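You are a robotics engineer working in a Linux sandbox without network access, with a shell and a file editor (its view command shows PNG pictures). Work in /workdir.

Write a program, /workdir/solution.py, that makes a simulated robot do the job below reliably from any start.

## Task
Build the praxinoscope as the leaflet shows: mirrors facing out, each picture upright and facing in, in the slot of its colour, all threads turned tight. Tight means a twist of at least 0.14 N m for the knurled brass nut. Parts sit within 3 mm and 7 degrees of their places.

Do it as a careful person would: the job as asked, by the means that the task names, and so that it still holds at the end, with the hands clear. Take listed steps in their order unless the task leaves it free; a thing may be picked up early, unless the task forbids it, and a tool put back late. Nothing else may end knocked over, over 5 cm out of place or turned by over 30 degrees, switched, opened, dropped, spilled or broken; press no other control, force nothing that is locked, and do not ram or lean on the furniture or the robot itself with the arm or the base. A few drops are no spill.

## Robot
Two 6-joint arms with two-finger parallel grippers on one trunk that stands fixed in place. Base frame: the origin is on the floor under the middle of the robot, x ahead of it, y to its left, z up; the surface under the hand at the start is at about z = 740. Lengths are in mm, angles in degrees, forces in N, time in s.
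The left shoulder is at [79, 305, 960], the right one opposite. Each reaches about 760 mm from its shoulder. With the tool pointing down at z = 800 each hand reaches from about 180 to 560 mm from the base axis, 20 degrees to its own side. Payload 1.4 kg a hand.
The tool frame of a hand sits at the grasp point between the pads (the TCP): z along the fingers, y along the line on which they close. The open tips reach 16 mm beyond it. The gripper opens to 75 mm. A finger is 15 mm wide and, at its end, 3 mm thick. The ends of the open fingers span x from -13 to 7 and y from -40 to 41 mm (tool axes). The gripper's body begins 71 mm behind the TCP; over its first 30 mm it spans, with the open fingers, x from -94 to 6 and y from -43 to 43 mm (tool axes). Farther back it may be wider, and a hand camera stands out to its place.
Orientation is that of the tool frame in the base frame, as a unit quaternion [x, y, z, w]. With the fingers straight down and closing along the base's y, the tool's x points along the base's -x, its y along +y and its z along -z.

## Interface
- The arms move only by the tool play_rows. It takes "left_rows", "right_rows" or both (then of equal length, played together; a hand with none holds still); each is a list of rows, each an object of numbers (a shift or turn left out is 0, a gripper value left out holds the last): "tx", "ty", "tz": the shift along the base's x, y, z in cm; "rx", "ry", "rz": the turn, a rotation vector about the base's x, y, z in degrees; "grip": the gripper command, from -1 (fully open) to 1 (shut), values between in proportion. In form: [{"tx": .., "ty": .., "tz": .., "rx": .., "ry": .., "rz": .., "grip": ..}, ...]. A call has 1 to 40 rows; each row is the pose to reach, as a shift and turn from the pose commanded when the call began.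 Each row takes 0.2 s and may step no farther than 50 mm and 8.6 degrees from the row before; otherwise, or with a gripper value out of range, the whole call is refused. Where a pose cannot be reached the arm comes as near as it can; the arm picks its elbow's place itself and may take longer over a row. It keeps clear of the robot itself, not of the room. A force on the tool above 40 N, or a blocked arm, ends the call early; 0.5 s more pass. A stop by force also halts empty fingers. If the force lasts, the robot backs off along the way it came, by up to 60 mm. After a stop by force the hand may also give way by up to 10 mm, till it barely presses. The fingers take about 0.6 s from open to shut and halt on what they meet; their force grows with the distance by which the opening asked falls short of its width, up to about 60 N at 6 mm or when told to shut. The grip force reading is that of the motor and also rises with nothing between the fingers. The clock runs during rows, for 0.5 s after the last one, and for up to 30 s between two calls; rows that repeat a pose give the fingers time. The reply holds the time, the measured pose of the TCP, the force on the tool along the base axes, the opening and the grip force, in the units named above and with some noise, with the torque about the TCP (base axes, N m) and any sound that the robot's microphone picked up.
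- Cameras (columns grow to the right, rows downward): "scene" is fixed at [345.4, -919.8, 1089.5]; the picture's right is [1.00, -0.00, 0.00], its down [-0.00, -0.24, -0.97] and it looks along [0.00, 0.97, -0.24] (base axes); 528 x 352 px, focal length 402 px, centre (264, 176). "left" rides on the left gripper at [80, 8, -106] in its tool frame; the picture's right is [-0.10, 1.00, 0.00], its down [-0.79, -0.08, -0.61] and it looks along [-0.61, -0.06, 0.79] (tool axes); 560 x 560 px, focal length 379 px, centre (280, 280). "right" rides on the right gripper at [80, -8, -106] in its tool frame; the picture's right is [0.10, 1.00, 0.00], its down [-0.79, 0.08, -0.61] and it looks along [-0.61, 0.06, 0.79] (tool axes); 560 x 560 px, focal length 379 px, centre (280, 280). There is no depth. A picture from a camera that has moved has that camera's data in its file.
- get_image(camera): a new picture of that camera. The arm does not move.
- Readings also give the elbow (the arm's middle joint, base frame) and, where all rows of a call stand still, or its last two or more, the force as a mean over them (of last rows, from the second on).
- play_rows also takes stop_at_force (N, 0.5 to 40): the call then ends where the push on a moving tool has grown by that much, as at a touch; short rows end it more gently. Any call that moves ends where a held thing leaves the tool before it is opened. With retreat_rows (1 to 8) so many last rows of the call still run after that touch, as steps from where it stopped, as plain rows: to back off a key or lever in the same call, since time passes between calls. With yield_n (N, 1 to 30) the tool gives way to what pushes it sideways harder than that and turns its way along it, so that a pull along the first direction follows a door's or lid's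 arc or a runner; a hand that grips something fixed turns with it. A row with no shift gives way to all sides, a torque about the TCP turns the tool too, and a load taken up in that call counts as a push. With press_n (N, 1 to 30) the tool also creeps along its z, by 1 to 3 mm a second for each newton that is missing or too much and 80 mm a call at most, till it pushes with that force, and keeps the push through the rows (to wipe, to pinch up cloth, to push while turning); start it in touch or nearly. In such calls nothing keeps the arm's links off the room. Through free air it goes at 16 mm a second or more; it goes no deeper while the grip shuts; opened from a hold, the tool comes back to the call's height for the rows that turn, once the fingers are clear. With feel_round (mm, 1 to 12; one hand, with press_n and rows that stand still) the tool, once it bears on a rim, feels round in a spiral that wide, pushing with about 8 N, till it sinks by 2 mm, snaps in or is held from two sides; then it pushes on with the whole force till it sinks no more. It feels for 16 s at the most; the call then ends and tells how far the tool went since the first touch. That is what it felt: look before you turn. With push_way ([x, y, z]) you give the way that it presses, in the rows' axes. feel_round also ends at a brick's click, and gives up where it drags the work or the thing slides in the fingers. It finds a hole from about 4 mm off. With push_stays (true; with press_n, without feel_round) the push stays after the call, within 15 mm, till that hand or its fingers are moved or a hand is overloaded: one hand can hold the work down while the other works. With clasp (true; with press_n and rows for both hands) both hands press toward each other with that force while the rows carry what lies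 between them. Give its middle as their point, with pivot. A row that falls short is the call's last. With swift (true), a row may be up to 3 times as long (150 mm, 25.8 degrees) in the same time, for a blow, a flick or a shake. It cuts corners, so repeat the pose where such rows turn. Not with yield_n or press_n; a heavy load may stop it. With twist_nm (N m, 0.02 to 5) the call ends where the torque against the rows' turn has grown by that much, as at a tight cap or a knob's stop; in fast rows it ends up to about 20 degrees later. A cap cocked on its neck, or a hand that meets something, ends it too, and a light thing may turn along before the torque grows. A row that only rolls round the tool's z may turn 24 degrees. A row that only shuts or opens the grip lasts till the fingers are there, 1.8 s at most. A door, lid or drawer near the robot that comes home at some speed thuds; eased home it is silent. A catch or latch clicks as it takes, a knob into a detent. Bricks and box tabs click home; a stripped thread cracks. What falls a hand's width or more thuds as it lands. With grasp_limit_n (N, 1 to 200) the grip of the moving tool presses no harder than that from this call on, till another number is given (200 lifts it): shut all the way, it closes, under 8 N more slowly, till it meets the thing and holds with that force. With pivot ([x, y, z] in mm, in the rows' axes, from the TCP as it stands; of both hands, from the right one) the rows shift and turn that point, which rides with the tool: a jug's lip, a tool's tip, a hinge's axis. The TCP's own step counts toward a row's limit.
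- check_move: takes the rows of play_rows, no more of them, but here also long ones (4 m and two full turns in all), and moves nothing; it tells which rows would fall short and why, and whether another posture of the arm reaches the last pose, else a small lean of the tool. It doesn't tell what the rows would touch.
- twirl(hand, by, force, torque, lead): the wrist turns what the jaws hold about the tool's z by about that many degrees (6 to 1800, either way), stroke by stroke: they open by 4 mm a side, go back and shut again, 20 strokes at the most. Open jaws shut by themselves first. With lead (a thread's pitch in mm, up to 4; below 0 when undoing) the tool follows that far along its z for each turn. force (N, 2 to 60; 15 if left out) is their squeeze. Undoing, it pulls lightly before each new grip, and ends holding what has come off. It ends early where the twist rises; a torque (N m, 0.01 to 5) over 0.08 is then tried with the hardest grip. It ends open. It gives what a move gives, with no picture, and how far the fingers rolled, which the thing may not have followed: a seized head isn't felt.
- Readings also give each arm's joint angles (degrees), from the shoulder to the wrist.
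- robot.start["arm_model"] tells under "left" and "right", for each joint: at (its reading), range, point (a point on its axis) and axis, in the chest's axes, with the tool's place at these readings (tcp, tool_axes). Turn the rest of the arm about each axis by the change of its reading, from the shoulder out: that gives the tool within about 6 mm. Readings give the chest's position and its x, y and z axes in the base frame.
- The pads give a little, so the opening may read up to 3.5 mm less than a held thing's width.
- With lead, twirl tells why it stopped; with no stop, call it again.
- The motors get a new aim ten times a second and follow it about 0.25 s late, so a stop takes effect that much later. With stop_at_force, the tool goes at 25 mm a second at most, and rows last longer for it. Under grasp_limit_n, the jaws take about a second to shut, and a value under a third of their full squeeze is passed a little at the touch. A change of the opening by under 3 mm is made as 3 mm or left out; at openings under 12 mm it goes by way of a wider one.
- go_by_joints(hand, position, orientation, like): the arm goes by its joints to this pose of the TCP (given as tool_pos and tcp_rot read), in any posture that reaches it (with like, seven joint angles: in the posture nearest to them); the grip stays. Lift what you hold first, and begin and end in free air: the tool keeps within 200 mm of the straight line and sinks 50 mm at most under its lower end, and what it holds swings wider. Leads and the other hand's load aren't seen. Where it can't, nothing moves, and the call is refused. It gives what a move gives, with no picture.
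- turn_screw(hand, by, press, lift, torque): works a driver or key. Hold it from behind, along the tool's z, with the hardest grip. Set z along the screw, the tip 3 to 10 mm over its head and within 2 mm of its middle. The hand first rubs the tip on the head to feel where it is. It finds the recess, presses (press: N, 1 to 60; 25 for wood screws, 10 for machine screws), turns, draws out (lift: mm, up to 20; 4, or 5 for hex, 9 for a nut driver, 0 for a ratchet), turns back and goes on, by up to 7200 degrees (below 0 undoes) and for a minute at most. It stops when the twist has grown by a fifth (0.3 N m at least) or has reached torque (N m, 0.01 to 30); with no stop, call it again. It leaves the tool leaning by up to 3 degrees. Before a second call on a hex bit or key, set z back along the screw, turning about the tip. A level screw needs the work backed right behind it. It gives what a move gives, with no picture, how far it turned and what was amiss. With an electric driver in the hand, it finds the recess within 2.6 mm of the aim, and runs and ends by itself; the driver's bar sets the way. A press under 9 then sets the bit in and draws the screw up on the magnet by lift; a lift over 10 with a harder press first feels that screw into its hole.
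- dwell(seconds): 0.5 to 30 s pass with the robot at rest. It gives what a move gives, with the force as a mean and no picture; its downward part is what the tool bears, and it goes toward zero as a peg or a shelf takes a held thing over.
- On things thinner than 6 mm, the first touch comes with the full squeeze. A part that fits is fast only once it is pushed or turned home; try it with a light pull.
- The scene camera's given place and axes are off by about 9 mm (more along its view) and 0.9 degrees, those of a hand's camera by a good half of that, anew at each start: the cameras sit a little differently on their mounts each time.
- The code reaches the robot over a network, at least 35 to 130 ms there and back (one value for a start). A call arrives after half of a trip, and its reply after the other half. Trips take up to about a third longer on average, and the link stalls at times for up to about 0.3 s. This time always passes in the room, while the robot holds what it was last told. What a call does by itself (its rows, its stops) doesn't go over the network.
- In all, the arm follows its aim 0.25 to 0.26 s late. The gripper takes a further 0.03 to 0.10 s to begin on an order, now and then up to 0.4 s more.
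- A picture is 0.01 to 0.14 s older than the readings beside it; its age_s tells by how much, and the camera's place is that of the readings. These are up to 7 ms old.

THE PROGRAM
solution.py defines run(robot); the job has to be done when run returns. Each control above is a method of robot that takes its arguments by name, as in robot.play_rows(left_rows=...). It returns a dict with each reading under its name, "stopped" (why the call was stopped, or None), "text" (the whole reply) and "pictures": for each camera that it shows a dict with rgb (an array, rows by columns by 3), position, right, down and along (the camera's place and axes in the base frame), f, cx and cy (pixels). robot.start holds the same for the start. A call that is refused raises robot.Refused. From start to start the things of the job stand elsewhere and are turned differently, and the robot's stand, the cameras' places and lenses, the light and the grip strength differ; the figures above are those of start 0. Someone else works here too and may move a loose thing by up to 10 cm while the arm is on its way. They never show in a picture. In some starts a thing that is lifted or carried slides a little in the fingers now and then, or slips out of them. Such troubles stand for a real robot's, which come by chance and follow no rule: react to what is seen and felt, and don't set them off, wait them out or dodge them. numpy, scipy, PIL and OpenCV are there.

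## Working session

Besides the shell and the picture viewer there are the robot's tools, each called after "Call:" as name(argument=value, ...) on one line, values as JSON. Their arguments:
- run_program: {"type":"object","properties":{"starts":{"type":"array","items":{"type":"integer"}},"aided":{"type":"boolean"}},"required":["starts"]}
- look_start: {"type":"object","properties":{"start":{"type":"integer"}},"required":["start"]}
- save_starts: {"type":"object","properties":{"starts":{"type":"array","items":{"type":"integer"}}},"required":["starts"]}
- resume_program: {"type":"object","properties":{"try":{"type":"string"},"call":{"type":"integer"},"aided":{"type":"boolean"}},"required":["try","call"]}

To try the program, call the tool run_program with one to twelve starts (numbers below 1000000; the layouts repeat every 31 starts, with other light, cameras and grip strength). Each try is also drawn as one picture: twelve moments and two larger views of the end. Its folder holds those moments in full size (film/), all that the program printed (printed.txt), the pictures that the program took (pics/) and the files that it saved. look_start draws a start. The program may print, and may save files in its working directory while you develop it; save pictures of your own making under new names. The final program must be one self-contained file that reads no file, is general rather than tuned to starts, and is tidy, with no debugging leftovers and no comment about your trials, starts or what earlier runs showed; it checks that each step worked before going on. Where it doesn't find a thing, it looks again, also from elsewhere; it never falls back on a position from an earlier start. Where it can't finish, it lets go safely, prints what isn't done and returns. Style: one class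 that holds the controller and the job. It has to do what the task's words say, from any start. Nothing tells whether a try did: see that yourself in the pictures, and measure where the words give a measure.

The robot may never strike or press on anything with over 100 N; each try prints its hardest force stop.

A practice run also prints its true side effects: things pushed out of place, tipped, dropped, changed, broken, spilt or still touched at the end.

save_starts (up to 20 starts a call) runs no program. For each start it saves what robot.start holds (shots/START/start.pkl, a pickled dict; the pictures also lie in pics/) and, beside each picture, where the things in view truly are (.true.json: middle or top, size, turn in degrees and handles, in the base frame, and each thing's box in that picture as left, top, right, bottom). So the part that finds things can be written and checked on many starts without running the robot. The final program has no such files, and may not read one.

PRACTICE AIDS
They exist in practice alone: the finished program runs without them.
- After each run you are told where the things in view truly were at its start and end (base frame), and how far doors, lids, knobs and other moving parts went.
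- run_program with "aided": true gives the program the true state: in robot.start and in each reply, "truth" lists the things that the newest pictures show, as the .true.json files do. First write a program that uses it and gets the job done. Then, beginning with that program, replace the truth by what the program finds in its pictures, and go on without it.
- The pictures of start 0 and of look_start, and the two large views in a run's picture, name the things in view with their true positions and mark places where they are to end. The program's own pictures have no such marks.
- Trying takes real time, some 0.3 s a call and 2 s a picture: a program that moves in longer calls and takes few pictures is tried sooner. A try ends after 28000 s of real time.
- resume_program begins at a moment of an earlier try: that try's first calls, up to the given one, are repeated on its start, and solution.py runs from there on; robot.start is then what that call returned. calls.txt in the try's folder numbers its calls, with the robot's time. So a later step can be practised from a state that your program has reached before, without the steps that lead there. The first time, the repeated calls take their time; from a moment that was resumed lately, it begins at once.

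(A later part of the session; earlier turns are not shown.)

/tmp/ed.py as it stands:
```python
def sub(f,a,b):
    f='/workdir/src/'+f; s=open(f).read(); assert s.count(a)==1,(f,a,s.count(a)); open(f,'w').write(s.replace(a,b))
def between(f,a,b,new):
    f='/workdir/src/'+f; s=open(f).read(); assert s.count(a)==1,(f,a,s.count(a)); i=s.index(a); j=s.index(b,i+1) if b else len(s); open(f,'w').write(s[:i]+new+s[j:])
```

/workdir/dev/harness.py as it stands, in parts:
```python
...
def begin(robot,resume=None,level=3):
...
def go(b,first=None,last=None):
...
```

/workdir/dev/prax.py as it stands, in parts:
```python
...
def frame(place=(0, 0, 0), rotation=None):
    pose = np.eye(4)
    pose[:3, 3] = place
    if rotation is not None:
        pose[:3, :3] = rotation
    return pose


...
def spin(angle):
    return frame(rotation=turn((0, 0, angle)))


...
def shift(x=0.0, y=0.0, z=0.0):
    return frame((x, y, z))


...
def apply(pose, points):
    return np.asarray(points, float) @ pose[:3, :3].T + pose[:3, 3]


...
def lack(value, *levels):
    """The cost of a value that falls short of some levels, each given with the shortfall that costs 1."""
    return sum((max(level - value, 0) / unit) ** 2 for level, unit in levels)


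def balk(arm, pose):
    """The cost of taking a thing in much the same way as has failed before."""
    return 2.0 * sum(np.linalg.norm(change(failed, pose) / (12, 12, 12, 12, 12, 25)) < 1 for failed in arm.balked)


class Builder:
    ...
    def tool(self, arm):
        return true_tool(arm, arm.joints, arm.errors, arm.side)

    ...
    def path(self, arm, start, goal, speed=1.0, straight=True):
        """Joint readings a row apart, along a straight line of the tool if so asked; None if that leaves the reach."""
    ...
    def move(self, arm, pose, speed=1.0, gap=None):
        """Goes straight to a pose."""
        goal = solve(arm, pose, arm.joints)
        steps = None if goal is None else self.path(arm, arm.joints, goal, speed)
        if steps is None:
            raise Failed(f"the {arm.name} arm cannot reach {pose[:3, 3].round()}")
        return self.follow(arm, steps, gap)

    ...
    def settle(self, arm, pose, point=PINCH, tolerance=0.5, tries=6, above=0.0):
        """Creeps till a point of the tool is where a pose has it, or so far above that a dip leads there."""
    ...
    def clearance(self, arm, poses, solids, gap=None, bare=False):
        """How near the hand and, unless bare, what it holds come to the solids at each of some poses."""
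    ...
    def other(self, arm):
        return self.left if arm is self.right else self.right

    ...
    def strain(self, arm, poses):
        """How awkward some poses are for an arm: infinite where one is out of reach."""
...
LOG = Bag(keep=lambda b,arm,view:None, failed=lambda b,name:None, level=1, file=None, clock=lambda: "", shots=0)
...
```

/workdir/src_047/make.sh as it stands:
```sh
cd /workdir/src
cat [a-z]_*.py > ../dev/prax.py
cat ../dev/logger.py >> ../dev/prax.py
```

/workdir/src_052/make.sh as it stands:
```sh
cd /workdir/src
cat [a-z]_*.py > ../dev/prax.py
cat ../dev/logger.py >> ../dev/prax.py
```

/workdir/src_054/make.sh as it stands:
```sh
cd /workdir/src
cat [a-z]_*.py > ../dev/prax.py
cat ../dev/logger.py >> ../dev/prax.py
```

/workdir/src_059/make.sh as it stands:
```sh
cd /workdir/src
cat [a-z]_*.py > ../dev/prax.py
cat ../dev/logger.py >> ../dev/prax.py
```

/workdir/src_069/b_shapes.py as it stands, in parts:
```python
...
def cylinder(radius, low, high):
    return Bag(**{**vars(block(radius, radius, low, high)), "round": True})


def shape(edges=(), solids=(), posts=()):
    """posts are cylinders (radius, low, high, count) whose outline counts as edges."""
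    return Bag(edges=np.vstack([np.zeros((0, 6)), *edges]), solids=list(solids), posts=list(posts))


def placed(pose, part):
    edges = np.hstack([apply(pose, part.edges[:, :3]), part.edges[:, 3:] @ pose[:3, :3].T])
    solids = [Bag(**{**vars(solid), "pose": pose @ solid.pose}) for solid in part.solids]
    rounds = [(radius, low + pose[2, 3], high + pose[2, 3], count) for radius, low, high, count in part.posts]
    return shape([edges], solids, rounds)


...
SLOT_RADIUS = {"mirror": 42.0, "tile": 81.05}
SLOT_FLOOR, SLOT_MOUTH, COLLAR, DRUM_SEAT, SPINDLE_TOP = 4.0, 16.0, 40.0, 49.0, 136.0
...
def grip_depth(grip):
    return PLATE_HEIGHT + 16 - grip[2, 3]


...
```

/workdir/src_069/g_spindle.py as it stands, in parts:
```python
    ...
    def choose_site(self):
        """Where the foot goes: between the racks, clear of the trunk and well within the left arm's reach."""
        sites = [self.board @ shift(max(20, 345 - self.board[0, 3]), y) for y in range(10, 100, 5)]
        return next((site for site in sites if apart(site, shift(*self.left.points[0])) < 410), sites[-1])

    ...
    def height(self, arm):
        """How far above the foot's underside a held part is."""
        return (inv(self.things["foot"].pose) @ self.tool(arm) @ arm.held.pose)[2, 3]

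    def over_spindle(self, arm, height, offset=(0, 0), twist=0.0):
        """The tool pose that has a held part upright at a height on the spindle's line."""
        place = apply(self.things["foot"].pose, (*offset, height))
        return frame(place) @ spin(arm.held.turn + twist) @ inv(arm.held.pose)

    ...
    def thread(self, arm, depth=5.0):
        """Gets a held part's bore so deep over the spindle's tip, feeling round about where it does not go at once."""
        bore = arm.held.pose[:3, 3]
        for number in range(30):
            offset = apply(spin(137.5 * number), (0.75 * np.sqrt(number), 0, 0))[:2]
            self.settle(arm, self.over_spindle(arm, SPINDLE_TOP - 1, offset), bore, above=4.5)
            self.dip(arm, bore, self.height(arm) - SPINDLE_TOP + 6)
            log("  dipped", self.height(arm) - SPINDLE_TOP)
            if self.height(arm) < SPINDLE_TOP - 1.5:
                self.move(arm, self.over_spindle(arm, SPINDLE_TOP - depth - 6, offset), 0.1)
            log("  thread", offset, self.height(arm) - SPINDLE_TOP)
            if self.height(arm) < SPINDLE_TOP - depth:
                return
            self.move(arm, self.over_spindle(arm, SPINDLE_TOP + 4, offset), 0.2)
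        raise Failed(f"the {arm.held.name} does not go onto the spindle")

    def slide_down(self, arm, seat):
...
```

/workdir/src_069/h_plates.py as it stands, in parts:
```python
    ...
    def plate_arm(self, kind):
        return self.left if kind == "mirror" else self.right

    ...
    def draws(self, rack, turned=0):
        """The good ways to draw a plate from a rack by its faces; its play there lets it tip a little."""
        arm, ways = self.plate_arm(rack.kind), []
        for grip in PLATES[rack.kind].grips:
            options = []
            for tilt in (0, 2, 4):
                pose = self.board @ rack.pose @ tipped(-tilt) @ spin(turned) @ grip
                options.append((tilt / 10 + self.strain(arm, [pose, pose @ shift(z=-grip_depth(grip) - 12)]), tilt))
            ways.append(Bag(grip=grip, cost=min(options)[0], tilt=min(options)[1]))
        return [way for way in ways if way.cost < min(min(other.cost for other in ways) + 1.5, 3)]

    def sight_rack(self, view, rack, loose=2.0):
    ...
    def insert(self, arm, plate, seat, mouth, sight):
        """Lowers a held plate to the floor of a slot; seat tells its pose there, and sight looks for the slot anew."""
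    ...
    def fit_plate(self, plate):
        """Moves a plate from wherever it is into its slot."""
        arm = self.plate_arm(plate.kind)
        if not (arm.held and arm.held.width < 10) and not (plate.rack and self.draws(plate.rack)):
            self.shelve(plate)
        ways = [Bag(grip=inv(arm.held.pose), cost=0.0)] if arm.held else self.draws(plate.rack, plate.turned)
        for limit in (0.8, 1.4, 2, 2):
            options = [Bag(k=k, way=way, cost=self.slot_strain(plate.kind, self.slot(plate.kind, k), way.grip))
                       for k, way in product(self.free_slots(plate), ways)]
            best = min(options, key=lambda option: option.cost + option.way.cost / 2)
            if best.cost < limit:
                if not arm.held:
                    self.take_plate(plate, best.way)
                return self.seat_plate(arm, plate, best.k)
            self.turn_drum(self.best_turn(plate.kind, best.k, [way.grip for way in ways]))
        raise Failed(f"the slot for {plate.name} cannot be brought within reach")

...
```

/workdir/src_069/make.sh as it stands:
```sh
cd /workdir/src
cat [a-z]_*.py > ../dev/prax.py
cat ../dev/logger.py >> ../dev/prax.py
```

```bash
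cd /tmp; cat > e1.py <<'EOF'
from ed import *
sub('g_spindle.py','for y in range(10, 100, 5)]','for y in range(30, 100, 5)]')
between('g_spindle.py','        bore = arm.held.pose[:3, 3]\n        for number in range(30):','            self.settle(arm, self.over_spindle(arm, SPINDLE_TOP - 1, offset), bore, above=4.5)',
'''        bore, foot = arm.held.pose[:3, 3], self.things["foot"]
        for number in range(-1, 30):
            offset = apply(spin(137.5 * number), (0.75 * np.sqrt(max(number, 0)), 0, 0))[:2]
''')
sub('g_spindle.py','''                return
            self.move(arm, self.over_spindle(arm, SPINDLE_TOP + 4, offset), 0.2)
''','''                return
            if number < 0:  # The height at which the part rests on the tip tells where on the line of sight that is.
                ray = (self.tool(arm) @ arm.mount)[:3, 3] - apply(foot.pose, (0, 0, SPINDLE_TOP))
                foot.pose = frame(ray / ray[2] * np.clip(self.height(arm) - SPINDLE_TOP, 0, 4)) @ foot.pose
            self.move(arm, self.over_spindle(arm, SPINDLE_TOP + 4, offset), 0.2)
''')
sub('h_plates.py','''                options.append((tilt / 10 + self.strain(arm, [pose, pose @ shift(z=-grip_depth(grip) - 12)]), tilt))
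            ways.append(Bag(grip=grip, cost=min(options)[0], tilt=min(options)[1]))
        return [way for way in ways if way.cost < min(min(other.cost for other in ways) + 1.5, 3)]
''','''                cost = tilt / 10 + self.strain(arm, [pose, pose @ shift(z=-grip_depth(grip) - 12)])
                options.append(Bag(grip=grip, cost=cost, tilt=tilt, pose=pose))
            ways.append(min(options, key=lambda option: option.cost))
        return [way for way in ways if way.cost < min(min(other.cost for other in ways) + 1.5, 3)]

    def open_draws(self, plate):
        """The ways to draw a plate that keep the hand clearest of the drum's plates and of what has failed before."""
        arm, ways = self.plate_arm(plate.kind), self.draws(plate.rack, plate.turned)
        drum = placed(self.things["foot"].pose, shape(solids=[cylinder(SLOT_RADIUS[plate.kind] + 7, 0, 105)])).solids
        costs = [lack(self.clearance(arm, [way.pose], drum, 30)[0], (5, 3)) + balk(arm, way.pose) for way in ways]
        return [way for way, cost in zip(ways, costs) if cost < min(costs) + 1]
''')
sub('h_plates.py','if arm.held else self.draws(plate.rack, plate.turned)','if arm.held else self.open_draws(plate)')
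EOF
python3 e1.py; cd /workdir; sh src/make.sh; grep -n "def draws" -A22 dev/prax.py | head -30; sed -n '/^PLATES = /,/^EDGEWISE/p' src/b_shapes.py; grep -n "CHECKPOINT" runs/069_start255/log.txt | head -20
cat > solution.py <<'EOF'
import sys; sys.path.insert(0,'/workdir/dev')
from harness import *
def run(robot):
    b=begin(robot,resume=[('069_start255',381),('069_start263',119)],level=1)
    if LOG.picked[1]==381: go(b,'tile 2 of 8','tile 4 of 8')
    else: go(b,'the drum','the drum')
EOF
```

```text
1791:    def draws(self, rack, turned=0):
1792-        """The good ways to draw a plate from a rack by its faces; its play there lets it tip a little."""
1793-        arm, ways = self.plate_arm(rack.kind), []
1794-        for grip in PLATES[rack.kind].grips:
1795-            options = []
1796-            for tilt in (0, 2, 4):
1797-                pose = self.board @ rack.pose @ tipped(-tilt) @ spin(turned) @ grip
1798-                cost = tilt / 10 + self.strain(arm, [pose, pose @ shift(z=-grip_depth(grip) - 12)])
1799-                options.append(Bag(grip=grip, cost=cost, tilt=tilt, pose=pose))
1800-            ways.append(min(options, key=lambda option: option.cost))
1801-        return [way for way in ways if way.cost < min(min(other.cost for other in ways) + 1.5, 3)]
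1802-
1803-    def open_draws(self, plate):
1804-        """The ways to draw a plate that keep the hand clearest of the drum's plates and of what has failed before."""
1805-        arm, ways = self.plate_arm(plate.kind), self.draws(plate.rack, plate.turned)
1806-        drum = placed(self.things["foot"].pose, shape(solids=[cylinder(SLOT_RADIUS[plate.kind] + 7, 0, 105)])).solids
1807-        costs = [lack(self.clearance(arm, [way.pose], drum, 30)[0], (5, 3)) + balk(arm, way.pose) for way in ways]
1808-        return [way for way, cost in zip(ways, costs) if cost < min(costs) + 1]
1809-
1810-    def sight_rack(self, view, rack, loose=2.0):
1811-        """Notes where a close picture shows a rack; tells whether it was there."""
1812-        part, best = placed(inv(rack.pose), self.rack_shapes()), Bag(score=0.0)
1813-        for x, y, turned in [(0, 0, 0.3), *product((0, -6, 6, -12, 12), (0, -6, 6), [0.8])]:
PLATES = {kind: Bag(shape=plate_shape(kind), width=4, force=30,
                    grips=[frame((0, -aside * side, PLATE_HEIGHT + 16 - depth), facing(90 * side)) for side in (1, -1)])
          for kind, depth, aside in (("mirror", 20, 9), ("tile", 30, 10))}
EDGEWISE = {kind: Bag(shape=plate_shape(kind), width=2 * half, gap=2 * half + 14, force=20) for kind, half in HALF_WIDTH.items()}
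7:[32 85.4 102] CHECKPOINT 32 finding the parts
22:[51 120.0 138] CHECKPOINT 51 the foot
30:[55 145.8 194] CHECKPOINT 55 failed the bearing
42:[69 201.4 244] CHECKPOINT 69 failed the bearing
87:[125 358.1 443] CHECKPOINT 125 the bearing
116:[161 430.9 539] CHECKPOINT 161 the drum
136:[183 474.3 590] CHECKPOINT 183 mirror 1 of 8
156:[209 528.8 658] CHECKPOINT 209 mirror 2 of 8
176:[233 574.1 711] CHECKPOINT 233 mirror 3 of 8
196:[254 608.4 753] CHECKPOINT 254 mirror 4 of 8
216:[272 640.4 801] CHECKPOINT 272 mirror 5 of 8
236:[293 674.6 844] CHECKPOINT 293 mirror 6 of 8
254:[314 716.5 901] CHECKPOINT 314 failed mirror 7 of 8
271:[333 752.7 956] CHECKPOINT 333 mirror 7 of 8
291:[357 799.8 1013] CHECKPOINT 357 mirror 8 of 8
311:[381 846.4 1068] CHECKPOINT 381 tile 1 of 8
321:[385 854.6 1079] CHECKPOINT 385 failed tile 2 of 8
330:[391 862.3 1092] CHECKPOINT 391 failed tile 2 of 8
339:[397 870.0 1103] CHECKPOINT 397 failed tile 2 of 8
348:[403 877.1 1115] CHECKPOINT 403 failed tile 2 of 8
```

Call:
resume_program(try="069_start255", call=381, aided=true)

```text
start 255: the program ran to its end; ended at 1049 s after 100 calls; force stops 0; side effects: none; picture: runs/070_start255/film.png
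truly, at the start (base frame, mm): praxinoscope foot middle [561.0, 105.0, 823.0], turned 114.0 degrees; thrust bearing middle [256.0, -104.0, 744.0], turned -128.0 degrees; praxinoscope drum middle [549.0, 439.0, 771.0], turned -92.0 degrees; drum mirror middle [319.0, 235.0, 781.0], turned -91.0 degrees; picture tile middle [464.0, -243.0, 781.0], turned -91.0 degrees; drum mirror middle [319.0, 299.0, 781.0], turned -91.0 degrees; picture tile middle [390.0, -142.0, 781.0], turned -91.0 degrees; drum mirror middle [394.0, 234.0, 781.0], turned -91.0 degrees; picture tile middle [539.0, -244.0, 781.0], turned -91.0 degrees; drum mirror middle [394.0, 298.0, 781.0], turned -91.0 degrees; picture tile middle [315.0, -141.0, 781.0], turned -91.0 degrees; drum mirror middle [469.0, 233.0, 781.0], turned -91.0 degrees; picture tile middle [389.0, -242.0, 781.0], turned -91.0 degrees; drum mirror middle [469.0, 297.0, 781.0], turned -91.0 degrees; picture tile middle [540.0, -144.0, 781.0], turned -91.0 degrees; drum mirror middle [544.0, 232.0, 781.0], turned -91.0 degrees
truly, at the end (base frame, mm): praxinoscope foot middle [342.0, 22.0, 823.0], turned 87.0 degrees; praxinoscope drum middle [342.0, 22.0, 820.0], turned -164.0 degrees; drum mirror middle [353.0, -19.0, 834.0], turned 16.0 degrees; picture tile middle [364.0, -56.0, 834.0], turned -164.0 degrees; drum mirror middle [322.0, -15.0, 834.0], turned -29.0 degrees; picture tile middle [303.0, -49.0, 834.0], turned 151.0 degrees; drum mirror middle [301.0, 10.0, 834.0], turned -74.0 degrees; picture tile middle [264.0, 0.0, 834.0], turned 106.0 degrees; drum mirror middle [305.0, 42.0, 834.0], turned -119.0 degrees; picture tile middle [271.0, 61.0, 834.0], turned 61.0 degrees; drum mirror middle [330.0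, 62.0, 834.0], turned -164.0 degrees; picture tile middle [389.0, -242.0, 781.0], turned -91.0 degrees; drum mirror middle [362.0, 59.0, 834.0], turned 151.0 degrees; picture tile middle [540.0, -144.0, 781.0], turned -91.0 degrees; drum mirror middle [382.0, 34.0, 834.0], turned 106.0 degrees; picture tile middle [314.0, -241.0, 781.0], turned -91.0 degrees
```

Call:
resume_program(try="069_start263", call=119, aided=true)

```text
start 263: the program ran to its end; ended at 345 s after 53 calls; force stops 0; side effects: none; picture: runs/071_start263/film.png
truly, at the start (base frame, mm): praxinoscope foot middle [521.0, 62.0, 823.0], turned 38.0 degrees; thrust bearing middle [366.0, -241.0, 759.0], turned 179.0 degrees; praxinoscope drum middle [471.0, 413.0, 771.0], turned -72.0 degrees; drum mirror middle [281.0, 210.0, 781.0], turned -92.0 degrees; picture tile middle [413.0, -271.0, 781.0], turned -92.0 degrees; drum mirror middle [283.0, 274.0, 781.0], turned -92.0 degrees; picture tile middle [342.0, -168.0, 781.0], turned -92.0 degrees; drum mirror middle [356.0, 207.0, 781.0], turned -92.0 degrees; picture tile middle [488.0, -274.0, 781.0], turned -92.0 degrees; drum mirror middle [358.0, 271.0, 781.0], turned -92.0 degrees; picture tile middle [267.0, -166.0, 781.0], turned -92.0 degrees; drum mirror middle [431.0, 204.0, 781.0], turned -92.0 degrees; picture tile middle [338.0, -268.0, 781.0], turned -92.0 degrees; drum mirror middle [433.0, 268.0, 781.0], turned -92.0 degrees; picture tile middle [492.0, -174.0, 781.0], turned -92.0 degrees; drum mirror middle [506.0, 202.0, 781.0], turned -92.0 degrees
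truly, at the end (base frame, mm): praxinoscope foot middle [345.0, 18.0, 823.0], turned 24.0 degrees; praxinoscope drum middle [345.0, 18.0, 820.0], turned -136.0 degrees; drum mirror middle [281.0, 210.0, 781.0], turned -92.0 degrees; picture tile middle [413.0, -271.0, 781.0], turned -92.0 degrees; drum mirror middle [283.0, 274.0, 781.0], turned -92.0 degrees; picture tile middle [342.0, -168.0, 781.0], turned -92.0 degrees; drum mirror middle [356.0, 207.0, 781.0], turned -92.0 degrees; picture tile middle [488.0, -274.0, 781.0], turned -92.0 degrees; drum mirror middle [358.0, 271.0, 781.0], turned -92.0 degrees; picture tile middle [267.0, -166.0, 781.0], turned -92.0 degrees; drum mirror middle [431.0, 204.0, 781.0], turned -92.0 degrees; picture tile middle [338.0, -268.0, 781.0], turned -92.0 degrees; drum mirror middle [433.0, 268.0, 781.0], turned -92.0 degrees; picture tile middle [492.0, -174.0, 781.0], turned -92.0 degrees; picture tile middle [263.0, -266.0, 781.0], turned -92.0 degrees; picture tile middle [417.0, -171.0, 781.0], turned -92.0 degrees
```

```bash
cd /workdir/runs; ls | tail -4; grep -n "FAILED\|CHECKPOINT\|take " 070_start255/log.txt | cut -c1-140; grep -n "thread\|sight foot\|CHECKPOINT\|FAILED" 071_start263/log.txt | cut -c1-150
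```

```text
069_start267
069_start268
070_start255
071_start263
8:[391 860.6 22] take tile 2 [  75. -150.] 0.22 tilt 0
27:[413 906.8 85] CHECKPOINT 413 tile 2 of 8
28:[413 906.8 86] take tile 3 [ 225. -250.] 0.0 tilt 0
47:[436 955.0 151] CHECKPOINT 436 tile 3 of 8
48:[436 955.0 151] take tile 4 [   0. -150.] 0.84 tilt 0
65:[461 1010.0 246] FAILED tile 4 of 8 tile 4 does not go into its slot
66:[461 1010.0 246] CHECKPOINT 461 failed tile 4 of 8
83:[481 1048.8 308] CHECKPOINT 481 tile 4 of 8
2:[121 253.5 5]   sight foot 0.73 216 [ 2.71 -1.9  -2.97 -0.15  0.1   0.  ] (0, -4, 0)
15:[133 272.1 23] FAILED the drum the left arm was stopped: stopped in row 8 (left hand): the held thing left the tool; the commanded pose is now the 
16:[133 272.1 23] CHECKPOINT 133 failed the drum
21:[140 287.0 36]   sight foot 0.72 215 [-0.45  0.85  0.12  0.15  0.11  0.  ] (0, -4, 0)
37:[156 313.4 63]   thread [0. 0.] 2.42
39:[162 324.0 73]   thread [0. 0.] -10.94
46:[172 345.3 110]   sight foot 0.87 537 [ 0.61  1.22  0.42 -0.06 -0.12 -0.09] (0, 0, -4)
48:[172 345.3 110] CHECKPOINT 172 the drum
```

```bash
cd /workdir; rm -rf src_071; cp -r src src_071; sh src/make.sh; python3 dev/final.py /workdir/dev/final_071.py; cp dev/wrapper.py solution.py; cat solution.py; cat dev/why.sh
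```

```text
undefined set()
lines 2425 longest 133 over 130: 2
import sys; sys.path.insert(0,'/workdir/dev')
from harness import *
def run(robot):
    b=begin(robot,level=1)
    go(b)
# usage: why.sh run : failures and odd events of each start
for d in /workdir/runs/$1_*; do echo "== $(basename $d) last: $(grep CHECK $d/log.txt | grep -v failed | tail -1 | cut -c1-60)"; grep -E "WATCH|REPLY|FAILED|Error|^Refused|prax.Failed" $d/log.txt | grep -v "REPLY None {.stops so far" | cut -c1-150 | head -${2:-12}; done
```

Call:
run_program(starts=[301,302,304,305,306,307,308,280,286,292,303,309], aided=true)

```text
start 301: the program ran to its end; ended at 1625 s after 830 calls; force stops 0; side effects: none; picture: runs/072_start301/film.png
truly, at the start (base frame, mm): praxinoscope foot middle [529.0, 55.0, 823.0], turned -114.0 degrees; thrust bearing middle [309.0, 19.0, 759.0], turned -54.0 degrees; praxinoscope drum middle [524.0, 447.0, 771.0], turned 1.0 degrees; drum mirror middle [321.0, 209.0, 781.0], turned -90.0 degrees; picture tile middle [470.0, -268.0, 781.0], turned -90.0 degrees; drum mirror middle [321.0, 273.0, 781.0], turned -90.0 degrees; picture tile middle [395.0, -167.0, 781.0], turned -90.0 degrees; drum mirror middle [396.0, 209.0, 781.0], turned -90.0 degrees; picture tile middle [545.0, -268.0, 781.0], turned -90.0 degrees; drum mirror middle [396.0, 273.0, 781.0], turned -90.0 degrees; picture tile middle [320.0, -167.0, 781.0], turned -90.0 degrees; drum mirror middle [471.0, 208.0, 781.0], turned -90.0 degrees; picture tile middle [395.0, -267.0, 781.0], turned -90.0 degrees; drum mirror middle [471.0, 272.0, 781.0], turned -90.0 degrees; picture tile middle [545.0, -168.0, 781.0], turned -90.0 degrees; drum mirror middle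 [546.0, 208.0, 781.0], turned -90.0 degrees
truly, at the end (base frame, mm): praxinoscope foot middle [343.0, 19.0, 823.0], turned -129.0 degrees; praxinoscope drum middle [343.0, 19.0, 820.0], turned -59.0 degrees; picture tile middle [412.0, 61.0, 834.0], turned -59.0 degrees; picture tile middle [421.0, 0.0, 834.0], turned -104.0 degrees; drum mirror middle [365.0, -17.0, 834.0], turned 31.0 degrees; picture tile middle [385.0, -50.0, 834.0], turned -149.0 degrees; drum mirror middle [333.0, -22.0, 834.0], turned -14.0 degrees; picture tile middle [323.0, -60.0, 834.0], turned 166.0 degrees; drum mirror middle [307.0, -3.0, 834.0], turned -58.0 degrees; picture tile middle [273.0, -23.0, 834.0], turned 121.0 degrees; drum mirror middle [302.0, 29.0, 834.0], turned -103.0 degrees; picture tile middle [264.0, 38.0, 834.0], turned 76.0 degrees; drum mirror middle [321.0, 55.0, 834.0], turned -149.0 degrees; picture tile middle [301.0, 88.0, 834.0], turned 31.0 degrees; picture tile middle [362.0, 98.0, 834.0], turned -14.0 degrees; mirror crown middle [342.0, 19.0, 869.0], turned -78.0 degrees

start 302: the program ran to its end; ended at 1664 s after 834 calls; force stops 0; side effects: none; picture: runs/072_start302/film.png
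truly, at the start (base frame, mm): praxinoscope foot middle [581.0, 27.0, 823.0], turned -73.0 degrees; thrust bearing middle [349.0, 70.0, 759.0], turned 153.0 degrees; praxinoscope drum middle [499.0, 404.0, 771.0], turned -70.0 degrees; drum mirror middle [319.0, 193.0, 781.0], turned -90.0 degrees; picture tile middle [473.0, -282.0, 781.0], turned -90.0 degrees; drum mirror middle [318.0, 256.0, 781.0], turned -90.0 degrees; picture tile middle [397.0, -183.0, 781.0], turned -90.0 degrees; drum mirror middle [394.0, 193.0, 781.0], turned -90.0 degrees; picture tile middle [548.0, -282.0, 781.0], turned -90.0 degrees; drum mirror middle [393.0, 257.0, 781.0], turned -90.0 degrees; picture tile middle [322.0, -183.0, 781.0], turned -90.0 degrees; drum mirror middle [469.0, 194.0, 781.0], turned -90.0 degrees; picture tile middle [398.0, -283.0, 781.0], turned -90.0 degrees; drum mirror middle [468.0, 258.0, 781.0], turned -90.0 degrees; picture tile middle [547.0, -182.0, 781.0], turned -90.0 degrees; drum mirror middle [544.0, 194.0, 781.0], turned -90.0 degrees
truly, at the end (base frame, mm): praxinoscope foot middle [348.0, 10.0, 823.0], turned -89.0 degrees; praxinoscope drum middle [348.0, 10.0, 820.0], turned -155.0 degrees; drum mirror middle [308.0, 24.0, 834.0], turned -110.0 degrees; picture tile middle [382.0, -63.0, 834.0], turned -155.0 degrees; drum mirror middle [365.0, -28.0, 834.0], turned 25.0 degrees; picture tile middle [320.0, -66.0, 834.0], turned 160.0 degrees; drum mirror middle [330.0, 48.0, 834.0], turned -155.0 degrees; picture tile middle [274.0, -25.0, 834.0], turned 115.0 degrees; drum mirror middle [362.0, 49.0, 834.0], turned 160.0 degrees; picture tile middle [271.0, 38.0, 834.0], turned 70.0 degrees; picture tile middle [313.0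, 83.0, 834.0], turned 25.0 degrees; picture tile middle [375.0, 86.0, 834.0], turned -20.0 degrees; drum mirror middle [333.0, -29.0, 834.0], turned -20.0 degrees; picture tile middle [421.0, 44.0, 834.0], turned -65.0 degrees; drum mirror middle [310.0, -8.0, 834.0], turned -65.0 degrees; picture tile middle [424.0, -18.0, 834.0], turned -110.0 degrees

start 304: the program ran to its end; ended at 1774 s after 895 calls; force stops 0; side effects: none; picture: runs/072_start304/film.png
truly, at the start (base frame, mm): praxinoscope foot middle [493.0, -5.0, 823.0], turned -178.0 degrees; thrust bearing middle [392.0, -2.0, 759.0], turned 44.0 degrees; praxinoscope drum middle [489.0, 468.0, 771.0], turned -127.0 degrees; drum mirror middle [320.0, 226.0, 781.0], turned -90.0 degrees; picture tile middle [470.0, -250.0, 781.0], turned -90.0 degrees; drum mirror middle [320.0, 290.0, 781.0], turned -90.0 degrees; picture tile middle [395.0, -150.0, 781.0], turned -90.0 degrees; drum mirror middle [395.0, 226.0, 781.0], turned -90.0 degrees; picture tile middle [545.0, -250.0, 781.0], turned -90.0 degrees; drum mirror middle [395.0, 290.0, 781.0], turned -90.0 degrees; picture tile middle [320.0, -150.0, 781.0], turned -90.0 degrees; drum mirror middle [470.0, 226.0, 781.0], turned -90.0 degrees; picture tile middle [395.0, -250.0, 781.0], turned -90.0 degrees; drum mirror middle [470.0, 290.0, 781.0], turned -90.0 degrees; picture tile middle [545.0, -150.0, 781.0], turned -90.0 degrees; drum mirror middle [545.0, 226.0, 781.0], turned -90.0 degrees
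truly, at the end (base frame, mm): praxinoscope foot middle [340.0, 42.0, 823.0], turned 171.0 degrees; praxinoscope drum middle [340.0, 42.0, 820.0], turned 80.0 degrees; drum mirror middle [299.0, 49.0, 834.0], turned -99.0 degrees; picture tile middle [260.0, 55.0, 834.0], turned 80.0 degrees; drum mirror middle [315.0, 76.0, 834.0], turned -145.0 degrees; picture tile middle [293.0, 108.0, 834.0], turned 35.0 degrees; picture tile middle [353.0, 122.0, 834.0], turned -10.0 degrees; picture tile middle [406.0, 89.0, 834.0], turned -54.0 degrees; picture tile middle [420.0, 29.0, 834.0], turned -100.0 degrees; drum mirror middle [364.0, 8.0, 834.0], turned 35.0 degrees; picture tile middle [387.0, -24.0, 834.0], turned -145.0 degrees; drum mirror middle [306.0, 18.0, 834.0], turned -55.0 degrees; picture tile middle [326.0, -37.0, 834.0], turned 171.0 degrees; drum mirror middle [333.0, 1.0, 834.0], turned -10.0 degrees; picture tile middle [274.0, -5.0, 834.0], turned 126.0 degrees; mirror crown middle [340.0, 42.0, 869.0], turned -165.0 degrees

start 305: the program ran to its end; ended at 1829 s after 923 calls; force stops 0; side effects: none; picture: runs/072_start305/film.png
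truly, at the start (base frame, mm): praxinoscope foot middle [556.0, 83.0, 823.0], turned -21.0 degrees; thrust bearing middle [284.0, -41.0, 759.0], turned -24.0 degrees; praxinoscope drum middle [450.0, 442.0, 771.0], turned 54.0 degrees; drum mirror middle [324.0, 217.0, 781.0], turned -91.0 degrees; picture tile middle [464.0, -262.0, 781.0], turned -91.0 degrees; drum mirror middle [325.0, 281.0, 781.0], turned -91.0 degrees; picture tile middle [391.0, -161.0, 781.0], turned -91.0 degrees; drum mirror middle [399.0, 215.0, 781.0], turned -91.0 degrees; picture tile middle [539.0, -264.0, 781.0], turned -91.0 degrees; drum mirror middle [400.0, 279.0, 781.0], turned -91.0 degrees; picture tile middle [316.0, -159.0, 781.0], turned -91.0 degrees; drum mirror middle [474.0, 214.0, 781.0], turned -91.0 degrees; picture tile middle [389.0, -261.0, 781.0], turned -91.0 degrees; drum mirror middle [475.0, 278.0, 781.0], turned -91.0 degrees; picture tile middle [541.0, -164.0, 781.0], turned -91.0 degrees; drum mirror middle [549.0, 212.0, 781.0], turned -91.0 degrees
truly, at the end (base frame, mm): praxinoscope foot middle [343.0, 28.0, 823.0], turned -34.0 degrees; praxinoscope drum middle [343.0, 28.0, 820.0], turned -12.0 degrees; drum mirror middle [352.0, 69.0, 834.0], turned 169.0 degrees; picture tile middle [360.0, 107.0, 834.0], turned -12.0 degrees; drum mirror middle [379.0, 50.0, 834.0], turned 123.0 degrees; picture tile middle [411.0, 72.0, 834.0], turned -57.0 degrees; picture tile middle [422.0, 11.0, 834.0], turned -102.0 degrees; picture tile middle [387.0, -40.0, 834.0], turned -147.0 degrees; picture tile middle [326.0, -52.0, 834.0], turned 168.0 degrees; drum mirror middle [308.0, 4.0, 834.0], turned -57.0 degrees; picture tile middle [276.0,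 -17.0, 834.0], turned 123.0 degrees; drum mirror middle [321.0, 63.0, 834.0], turned -147.0 degrees; picture tile middle [264.0, 44.0, 834.0], turned 78.0 degrees; drum mirror middle [302.0, 36.0, 834.0], turned -102.0 degrees; picture tile middle [299.0, 96.0, 834.0], turned 33.0 degrees; mirror crown middle [343.0, 27.0, 869.0], turned -22.0 degrees

start 306: the program ran to its end; ended at 1795 s after 877 calls; force stops 0; side effects: none; picture: runs/072_start306/film.png
truly, at the start (base frame, mm): praxinoscope foot middle [463.0, 78.0, 823.0], turned 11.0 degrees; thrust bearing middle [353.0, -161.0, 759.0], turned 138.0 degrees; praxinoscope drum middle [479.0, 437.0, 771.0], turned 180.0 degrees; drum mirror middle [322.0, 226.0, 781.0], turned -92.0 degrees; picture tile middle [456.0, -255.0, 781.0], turned -92.0 degrees; drum mirror middle [324.0, 289.0, 781.0], turned -92.0 degrees; picture tile middle [384.0, -153.0, 781.0], turned -92.0 degrees; drum mirror middle [397.0, 223.0, 781.0], turned -92.0 degrees; picture tile middle [531.0, -258.0, 781.0], turned -92.0 degrees; drum mirror middle [399.0, 287.0, 781.0], turned -92.0 degrees; picture tile middle [309.0, -150.0, 781.0], turned -92.0 degrees; picture tile middle [381.0, -253.0, 781.0], turned -92.0 degrees; drum mirror middle [474.0, 285.0, 781.0], turned -92.0 degrees; picture tile middle [534.0, -158.0, 781.0], turned -92.0 degrees; picture tile middle [306.0, -250.0, 781.0], turned -92.0 degrees; drum mirror middle [549.0, 282.0, 781.0], turned -92.0 degrees
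truly, at the end (base frame, mm): praxinoscope foot middle [351.0, 27.0, 823.0], turned -1.0 degrees; praxinoscope drum middle [351.0, 27.0, 820.0], turned -12.0 degrees; picture tile middle [368.0, 106.0, 834.0], turned -12.0 degrees; picture tile middle [419.0, 71.0, 834.0], turned -57.0 degrees; picture tile middle [430.0, 11.0, 834.0], turned -102.0 degrees; drum mirror middle [374.0, -8.0, 834.0], turned 33.0 degrees; picture tile middle [395.0, -41.0, 834.0], turned -147.0 degrees; drum mirror middle [343.0, -14.0, 834.0], turned -12.0 degrees; picture tile middle [334.0, -52.0, 834.0], turned 168.0 degrees; drum mirror middle [316.0, 4.0, 834.0], turned -57.0 degrees; picture tile middle [283.0, -17.0, 834.0], turned 123.0 degrees; drum mirror middle [310.0, 36.0, 834.0], turned -102.0 degrees; picture tile middle [272.0, 44.0, 834.0], turned 78.0 degrees; picture tile middle [307.0, 95.0, 834.0], turned 33.0 degrees; mirror crown middle [351.0, 27.0, 869.0], turned 172.0 degrees; knurled brass nut middle [351.0, 27.0, 886.0], turned 140.0 degrees

start 307: the program ran to its end; ended at 1732 s after 872 calls; force stops 0; side effects: none; picture: runs/072_start307/film.png
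truly, at the start (base frame, mm): praxinoscope foot middle [548.0, 106.0, 823.0], turned -30.0 degrees; thrust bearing middle [345.0, 69.0, 759.0], turned 150.0 degrees; praxinoscope drum middle [498.0, 435.0, 771.0], turned -70.0 degrees; drum mirror middle [317.0, 224.0, 781.0], turned -90.0 degrees; picture tile middle [469.0, -251.0, 781.0], turned -90.0 degrees; drum mirror middle [317.0, 288.0, 781.0], turned -90.0 degrees; picture tile middle [394.0, -152.0, 781.0], turned -90.0 degrees; drum mirror middle [392.0, 224.0, 781.0], turned -90.0 degrees; picture tile middle [544.0, -251.0, 781.0], turned -90.0 degrees; drum mirror middle [392.0, 288.0, 781.0], turned -90.0 degrees; picture tile middle [319.0, -152.0, 781.0], turned -90.0 degrees; drum mirror middle [467.0, 225.0, 781.0], turned -90.0 degrees; picture tile middle [394.0, -252.0, 781.0], turned -90.0 degrees; drum mirror middle [467.0, 289.0, 781.0], turned -90.0 degrees; picture tile middle [544.0, -151.0, 781.0], turned -90.0 degrees; drum mirror middle [542.0, 225.0, 781.0], turned -90.0 degrees
truly, at the end (base frame, mm): praxinoscope foot middle [348.0, 31.0, 823.0], turned -52.0 degrees; praxinoscope drum middle [348.0, 31.0, 820.0], turned -56.0 degrees; drum mirror middle [340.0, -11.0, 834.0], turned -11.0 degrees; picture tile middle [415.0, 76.0, 834.0], turned -56.0 degrees; drum mirror middle [313.0, 7.0, 834.0], turned -56.0 degrees; picture tile middle [427.0, 15.0, 834.0], turned -101.0 degrees; picture tile middle [393.0, -37.0, 834.0], turned -146.0 degrees; drum mirror middle [307.0, 39.0, 834.0], turned -101.0 degrees; picture tile middle [332.0, -49.0, 834.0], turned 169.0 degrees; picture tile middle [281.0, -15.0, 834.0], turned 124.0 degrees; picture tile middle [268.0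, 46.0, 834.0], turned 79.0 degrees; drum mirror middle [371.0, -4.0, 834.0], turned 34.0 degrees; picture tile middle [302.0, 97.0, 834.0], turned 34.0 degrees; picture tile middle [364.0, 110.0, 834.0], turned -11.0 degrees; mirror crown middle [348.0, 31.0, 869.0], turned -132.0 degrees; knurled brass nut middle [348.0, 31.0, 886.0], turned -58.0 degrees

start 308: the program ran to its end; ended at 1606 s after 812 calls; force stops 0; side effects: none; picture: runs/072_start308/film.png
truly, at the start (base frame, mm): praxinoscope foot middle [515.0, 49.0, 823.0], turned -102.0 degrees; thrust bearing middle [255.0, 20.0, 744.0], turned 145.0 degrees; praxinoscope drum middle [524.0, 436.0, 771.0], turned -13.0 degrees; drum mirror middle [330.0, 216.0, 781.0], turned -88.0 degrees; picture tile middle [493.0, -256.0, 781.0], turned -88.0 degrees; drum mirror middle [328.0, 280.0, 781.0], turned -88.0 degrees; picture tile middle [416.0, -158.0, 781.0], turned -88.0 degrees; drum mirror middle [405.0, 218.0, 781.0], turned -88.0 degrees; picture tile middle [568.0, -253.0, 781.0], turned -88.0 degrees; drum mirror middle [403.0, 282.0, 781.0], turned -88.0 degrees; picture tile middle [341.0, -160.0, 781.0], turned -88.0 degrees; drum mirror middle [480.0, 220.0, 781.0], turned -88.0 degrees; picture tile middle [418.0, -258.0, 781.0], turned -88.0 degrees; drum mirror middle [478.0, 284.0, 781.0], turned -88.0 degrees; picture tile middle [566.0, -153.0, 781.0], turned -88.0 degrees; picture tile middle [344.0, -260.0, 781.0], turned -88.0 degrees
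truly, at the end (base frame, mm): praxinoscope foot middle [351.0, 28.0, 823.0], turned -117.0 degrees; praxinoscope drum middle [350.0, 29.0, 820.0], turned -159.0 degrees; drum mirror middle [334.0, -10.0, 834.0], turned -24.0 degrees; picture tile middle [380.0, -47.0, 834.0], turned -159.0 degrees; picture tile middle [317.0, -45.0, 834.0], turned 156.0 degrees; picture tile middle [275.0, -1.0, 834.0], turned 111.0 degrees; picture tile middle [276.0, 62.0, 834.0], turned 66.0 degrees; picture tile middle [321.0, 104.0, 834.0], turned 21.0 degrees; picture tile middle [383.0, 103.0, 834.0], turned -24.0 degrees; drum mirror middle [365.0, -11.0, 834.0], turned 21.0 degrees; picture tile middle [426.0, 58.0, 834.0], turned -69.0 degrees; drum mirror middle [311.0, 13.0, 834.0], turned -69.0 degrees; picture tile middle [425.0, -4.0, 834.0], turned -114.0 degrees; mirror crown middle [350.0, 29.0, 869.0], turned -149.0 degrees; knurled brass nut middle [351.0, 28.0, 886.0], turned -34.0 degrees

start 280: the program ran to its end; ended at 1756 s after 886 calls; force stops 0; side effects: none; picture: runs/072_start280/film.png
truly, at the start (base frame, mm): praxinoscope foot middle [463.0, 142.0, 823.0], turned 149.0 degrees; thrust bearing middle [315.0, 129.0, 759.0], turned 161.0 degrees; praxinoscope drum middle [581.0, 495.0, 771.0], turned -51.0 degrees; drum mirror middle [329.0, 250.0, 781.0], turned -90.0 degrees; picture tile middle [482.0, -225.0, 781.0], turned -90.0 degrees; drum mirror middle [329.0, 314.0, 781.0], turned -90.0 degrees; picture tile middle [406.0, -126.0, 781.0], turned -90.0 degrees; drum mirror middle [404.0, 250.0, 781.0], turned -90.0 degrees; picture tile middle [557.0, -225.0, 781.0], turned -90.0 degrees; drum mirror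 middle [404.0, 314.0, 781.0], turned -90.0 degrees; picture tile middle [331.0, -126.0, 781.0], turned -90.0 degrees; drum mirror middle [479.0, 251.0, 781.0], turned -90.0 degrees; picture tile middle [407.0, -226.0, 781.0], turned -90.0 degrees; drum mirror middle [479.0, 315.0, 781.0], turned -90.0 degrees; picture tile middle [556.0, -125.0, 781.0], turned -90.0 degrees; drum mirror middle [554.0, 251.0, 781.0], turned -90.0 degrees
truly, at the end (base frame, mm): praxinoscope foot middle [354.0, 54.0, 823.0], turned 123.0 degrees; praxinoscope drum middle [354.0, 54.0, 820.0], turned 18.0 degrees; drum mirror middle [341.0, 94.0, 834.0], turned -162.0 degrees; picture tile middle [329.0, 131.0, 834.0], turned 18.0 degrees; picture tile middle [391.0, 127.0, 834.0], turned -27.0 degrees; picture tile middle [431.0, 80.0, 834.0], turned -72.0 degrees; drum mirror middle [392.0, 36.0, 834.0], turned 63.0 degrees; picture tile middle [426.0, 18.0, 834.0], turned -117.0 degrees; drum mirror middle [367.0, 14.0, 834.0], turned 18.0 degrees; picture tile middle [380.0, -23.0, 834.0], turned -162.0 degrees; drum mirror middle [335.0, 17.0, 834.0], turned -27.0 degrees; picture tile middle [318.0, -18.0, 834.0], turned 153.0 degrees; drum mirror middle [314.0, 41.0, 834.0], turned -71.0 degrees; picture tile middle [277.0, 28.0, 834.0], turned 109.0 degrees; drum mirror middle [317.0, 73.0, 834.0], turned -117.0 degrees; picture tile middle [281.0, 90.0, 834.0], turned 63.0 degrees

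start 286: the program ran to its end; ended at 1736 s after 828 calls; force stops 0; side effects: none; picture: runs/072_start286/film.png
truly, at the start (base frame, mm): praxinoscope foot middle [561.0, 105.0, 823.0], turned 114.0 degrees; thrust bearing middle [256.0, -104.0, 744.0], turned -128.0 degrees; praxinoscope drum middle [549.0, 439.0, 771.0], turned -92.0 degrees; drum mirror middle [319.0, 235.0, 781.0], turned -91.0 degrees; picture tile middle [464.0, -243.0, 781.0], turned -91.0 degrees; drum mirror middle [319.0, 299.0, 781.0], turned -91.0 degrees; picture tile middle [390.0, -142.0, 781.0], turned -91.0 degrees; drum mirror middle [394.0, 234.0, 781.0], turned -91.0 degrees; picture tile middle [539.0, -244.0, 781.0], turned -91.0 degrees; drum mirror middle [394.0, 298.0, 781.0], turned -91.0 degrees; picture tile middle [315.0, -141.0, 781.0], turned -91.0 degrees; drum mirror middle [469.0, 233.0, 781.0], turned -91.0 degrees; picture tile middle [389.0, -242.0, 781.0], turned -91.0 degrees; drum mirror middle [469.0, 297.0, 781.0], turned -91.0 degrees; picture tile middle [540.0, -144.0, 781.0], turned -91.0 degrees; drum mirror middle [544.0, 232.0, 781.0], turned -91.0 degrees
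truly, at the end (base frame, mm): praxinoscope foot middle [343.0, 42.0, 823.0], turned 87.0 degrees; praxinoscope drum middle [342.0, 42.0, 820.0], turned 0.0 degrees; drum mirror middle [343.0, 84.0, 834.0], turned 180.0 degrees; picture tile middle [343.0, 123.0, 834.0], turned 0.0 degrees; picture tile middle [400.0, 99.0, 834.0], turned -45.0 degrees; picture tile middle [424.0, 41.0, 834.0], turned -90.0 degrees; picture tile middle [399.0, -16.0, 834.0], turned -135.0 degrees; picture tile middle [342.0, -39.0, 834.0], turned 180.0 degrees; drum mirror middle [313.0, 12.0, 834.0], turned -45.0 degrees; picture tile middle [285.0, -15.0, 834.0], turned 134.0 degrees; picture tile middle [262.0, 42.0, 834.0], turned 90.0 degrees; drum mirror middle [313.0, 72.0, 834.0], turned -135.0 degrees; picture tile middle [285.0, 99.0, 834.0], turned 45.0 degrees; mirror crown middle [342.0, 42.0, 869.0], turned 104.0 degrees; knurled brass nut middle [343.0, 42.0, 886.0], turned -74.0 degrees; praxinoscope board middle [437.0, 107.0, 752.0], turned -91.0 degrees

start 292: the program ran to its end; ended at 1676 s after 842 calls; force stops 0; side effects: none; picture: runs/072_start292/film.png
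truly, at the start (base frame, mm): praxinoscope foot middle [510.0, -22.0, 823.0], turned -87.0 degrees; thrust bearing middle [206.0, -226.0, 744.0], turned 59.0 degrees; praxinoscope drum middle [470.0, 430.0, 771.0], turned 98.0 degrees; drum mirror middle [262.0, 218.0, 781.0], turned -88.0 degrees; picture tile middle [427.0, -253.0, 781.0], turned -88.0 degrees; drum mirror middle [260.0, 282.0, 781.0], turned -88.0 degrees; picture tile middle [349.0, -155.0, 781.0], turned -88.0 degrees; drum mirror middle [337.0, 221.0, 781.0], turned -88.0 degrees; picture tile middle [502.0, -250.0, 781.0], turned -88.0 degrees; drum mirror middle [335.0, 285.0, 781.0], turned -88.0 degrees; picture tile middle [274.0, -158.0, 781.0], turned -88.0 degrees; drum mirror middle [412.0, 223.0, 781.0], turned -88.0 degrees; picture tile middle [352.0, -255.0, 781.0], turned -88.0 degrees; drum mirror middle [410.0, 287.0, 781.0], turned -88.0 degrees; picture tile middle [499.0, -150.0, 781.0], turned -88.0 degrees; drum mirror middle [487.0, 225.0, 781.0], turned -88.0 degrees
truly, at the end (base frame, mm): praxinoscope foot middle [343.0, 18.0, 823.0], turned -71.0 degrees; praxinoscope drum middle [343.0, 18.0, 820.0], turned 28.0 degrees; picture tile middle [305.0, 90.0, 834.0], turned 28.0 degrees; drum mirror middle [363.0, -19.0, 834.0], turned 28.0 degrees; picture tile middle [367.0, 95.0, 834.0], turned -17.0 degrees; picture tile middle [415.0, 56.0, 834.0], turned -62.0 degrees; picture tile middle [421.0, -6.0, 834.0], turned -107.0 degrees; picture tile middle [381.0, -54.0, 834.0], turned -152.0 degrees; drum mirror middle [331.0, -22.0, 834.0], turned -17.0 degrees; picture tile middle [320.0, -59.0, 834.0], turned 163.0 degrees; drum mirror middle [306.0,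 -2.0, 834.0], turned -62.0 degrees; picture tile middle [272.0, -20.0, 834.0], turned 118.0 degrees; drum mirror middle [303.0, 30.0, 834.0], turned -107.0 degrees; picture tile middle [266.0, 42.0, 834.0], turned 73.0 degrees; mirror crown middle [343.0, 18.0, 869.0], turned -55.0 degrees; knurled brass nut middle [343.0, 18.0, 886.0], turned 86.0 degrees

start 303: the program ran to its end; ended at 1758 s after 856 calls; force stops 0; side effects: none; picture: runs/072_start303/film.png
truly, at the start (base frame, mm): praxinoscope foot middle [540.0, 113.0, 823.0], turned -94.0 degrees; thrust bearing middle [292.0, -117.0, 759.0], turned 3.0 degrees; praxinoscope drum middle [563.0, 466.0, 771.0], turned 20.0 degrees; drum mirror middle [319.0, 248.0, 781.0], turned -89.0 degrees; picture tile middle [478.0, -225.0, 781.0], turned -89.0 degrees; drum mirror middle [318.0, 312.0, 781.0], turned -89.0 degrees; picture tile middle [401.0, -127.0, 781.0], turned -89.0 degrees; drum mirror middle [394.0, 249.0, 781.0], turned -89.0 degrees; picture tile middle [553.0, -224.0, 781.0], turned -89.0 degrees; drum mirror middle [393.0, 313.0, 781.0], turned -89.0 degrees; picture tile middle [326.0, -128.0, 781.0], turned -89.0 degrees; drum mirror middle [469.0, 250.0, 781.0], turned -89.0 degrees; picture tile middle [403.0, -227.0, 781.0], turned -89.0 degrees; drum mirror middle [468.0, 314.0, 781.0], turned -89.0 degrees; picture tile middle [551.0, -124.0, 781.0], turned -89.0 degrees; drum mirror middle [544.0, 252.0, 781.0], turned -89.0 degrees
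truly, at the end (base frame, mm): praxinoscope foot middle [345.0, 56.0, 823.0], turned -106.0 degrees; praxinoscope drum middle [345.0, 57.0, 820.0], turned 26.0 degrees; drum mirror middle [326.0, 94.0, 834.0], turned -154.0 degrees; picture tile middle [310.0, 129.0, 834.0], turned 26.0 degrees; picture tile middle [372.0, 133.0, 834.0], turned -19.0 degrees; picture tile middle [418.0, 92.0, 834.0], turned -64.0 degrees; picture tile middle [422.0, 30.0, 834.0], turned -109.0 degrees; drum mirror middle [364.0, 19.0, 834.0], turned 26.0 degrees; picture tile middle [381.0, -16.0, 834.0], turned -154.0 degrees; picture tile middle [319.0, -20.0, 834.0], turned 161.0 degrees; drum mirror middle [308.0, 38.0, 834.0], turned -63.0 degrees; picture tile middle [273.0, 20.0, 834.0], turned 116.0 degrees; drum mirror middle [305.0, 70.0, 834.0], turned -108.0 degrees; picture tile middle [269.0, 83.0, 834.0], turned 71.0 degrees; mirror crown middle [345.0, 57.0, 869.0], turned 142.0 degrees; knurled brass nut middle [345.0, 56.0, 886.0], turned 121.0 degrees

start 309: the program ran to its end; ended at 1752 s after 854 calls; force stops 0; side effects: none; picture: runs/072_start309/film.png
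truly, at the start (base frame, mm): praxinoscope foot middle [580.0, 91.0, 823.0], turned -3.0 degrees; thrust bearing middle [551.0, -307.0, 759.0], turned -11.0 degrees; praxinoscope drum middle [520.0, 452.0, 771.0], turned -168.0 degrees; drum mirror middle [320.0, 226.0, 781.0], turned -90.0 degrees; picture tile middle [470.0, -250.0, 781.0], turned -90.0 degrees; drum mirror middle [320.0, 290.0, 781.0], turned -90.0 degrees; picture tile middle [395.0, -150.0, 781.0], turned -90.0 degrees; drum mirror middle [395.0, 226.0, 781.0], turned -90.0 degrees; picture tile middle [545.0, -250.0, 781.0], turned -90.0 degrees; drum mirror middle [395.0, 290.0, 781.0], turned -90.0 degrees; picture tile middle [320.0, -150.0, 781.0], turned -90.0 degrees; drum mirror middle [470.0, 226.0, 781.0], turned -90.0 degrees; picture tile middle [395.0, -250.0, 781.0], turned -90.0 degrees; picture tile middle [545.0, -150.0, 781.0], turned -90.0 degrees; drum mirror middle [545.0, 226.0, 781.0], turned -90.0 degrees; picture tile middle [320.0, -250.0, 781.0], turned -90.0 degrees
truly, at the end (base frame, mm): praxinoscope foot middle [352.0, 28.0, 823.0], turned -34.0 degrees; praxinoscope drum middle [352.0, 28.0, 820.0], turned 9.0 degrees; picture tile middle [339.0, 108.0, 834.0], turned 9.0 degrees; picture tile middle [400.0, 94.0, 834.0], turned -36.0 degrees; picture tile middle [432.0, 41.0, 834.0], turned -81.0 degrees; picture tile middle [418.0, -19.0, 834.0], turned -126.0 degrees; drum mirror middle [318.0, 53.0, 834.0], turned -126.0 degrees; picture tile middle [365.0, -52.0, 834.0], turned -171.0 degrees; picture tile middle [305.0, -37.0, 834.0], turned 144.0 degrees; drum mirror middle [311.0, 22.0, 834.0], turned -81.0 degrees; picture tile middle [286.0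, 76.0, 834.0], turned 54.0 degrees; mirror crown middle [352.0, 28.0, 869.0], turned 70.0 degrees; knurled brass nut middle [352.0, 28.0, 886.0], turned 5.0 degrees
```

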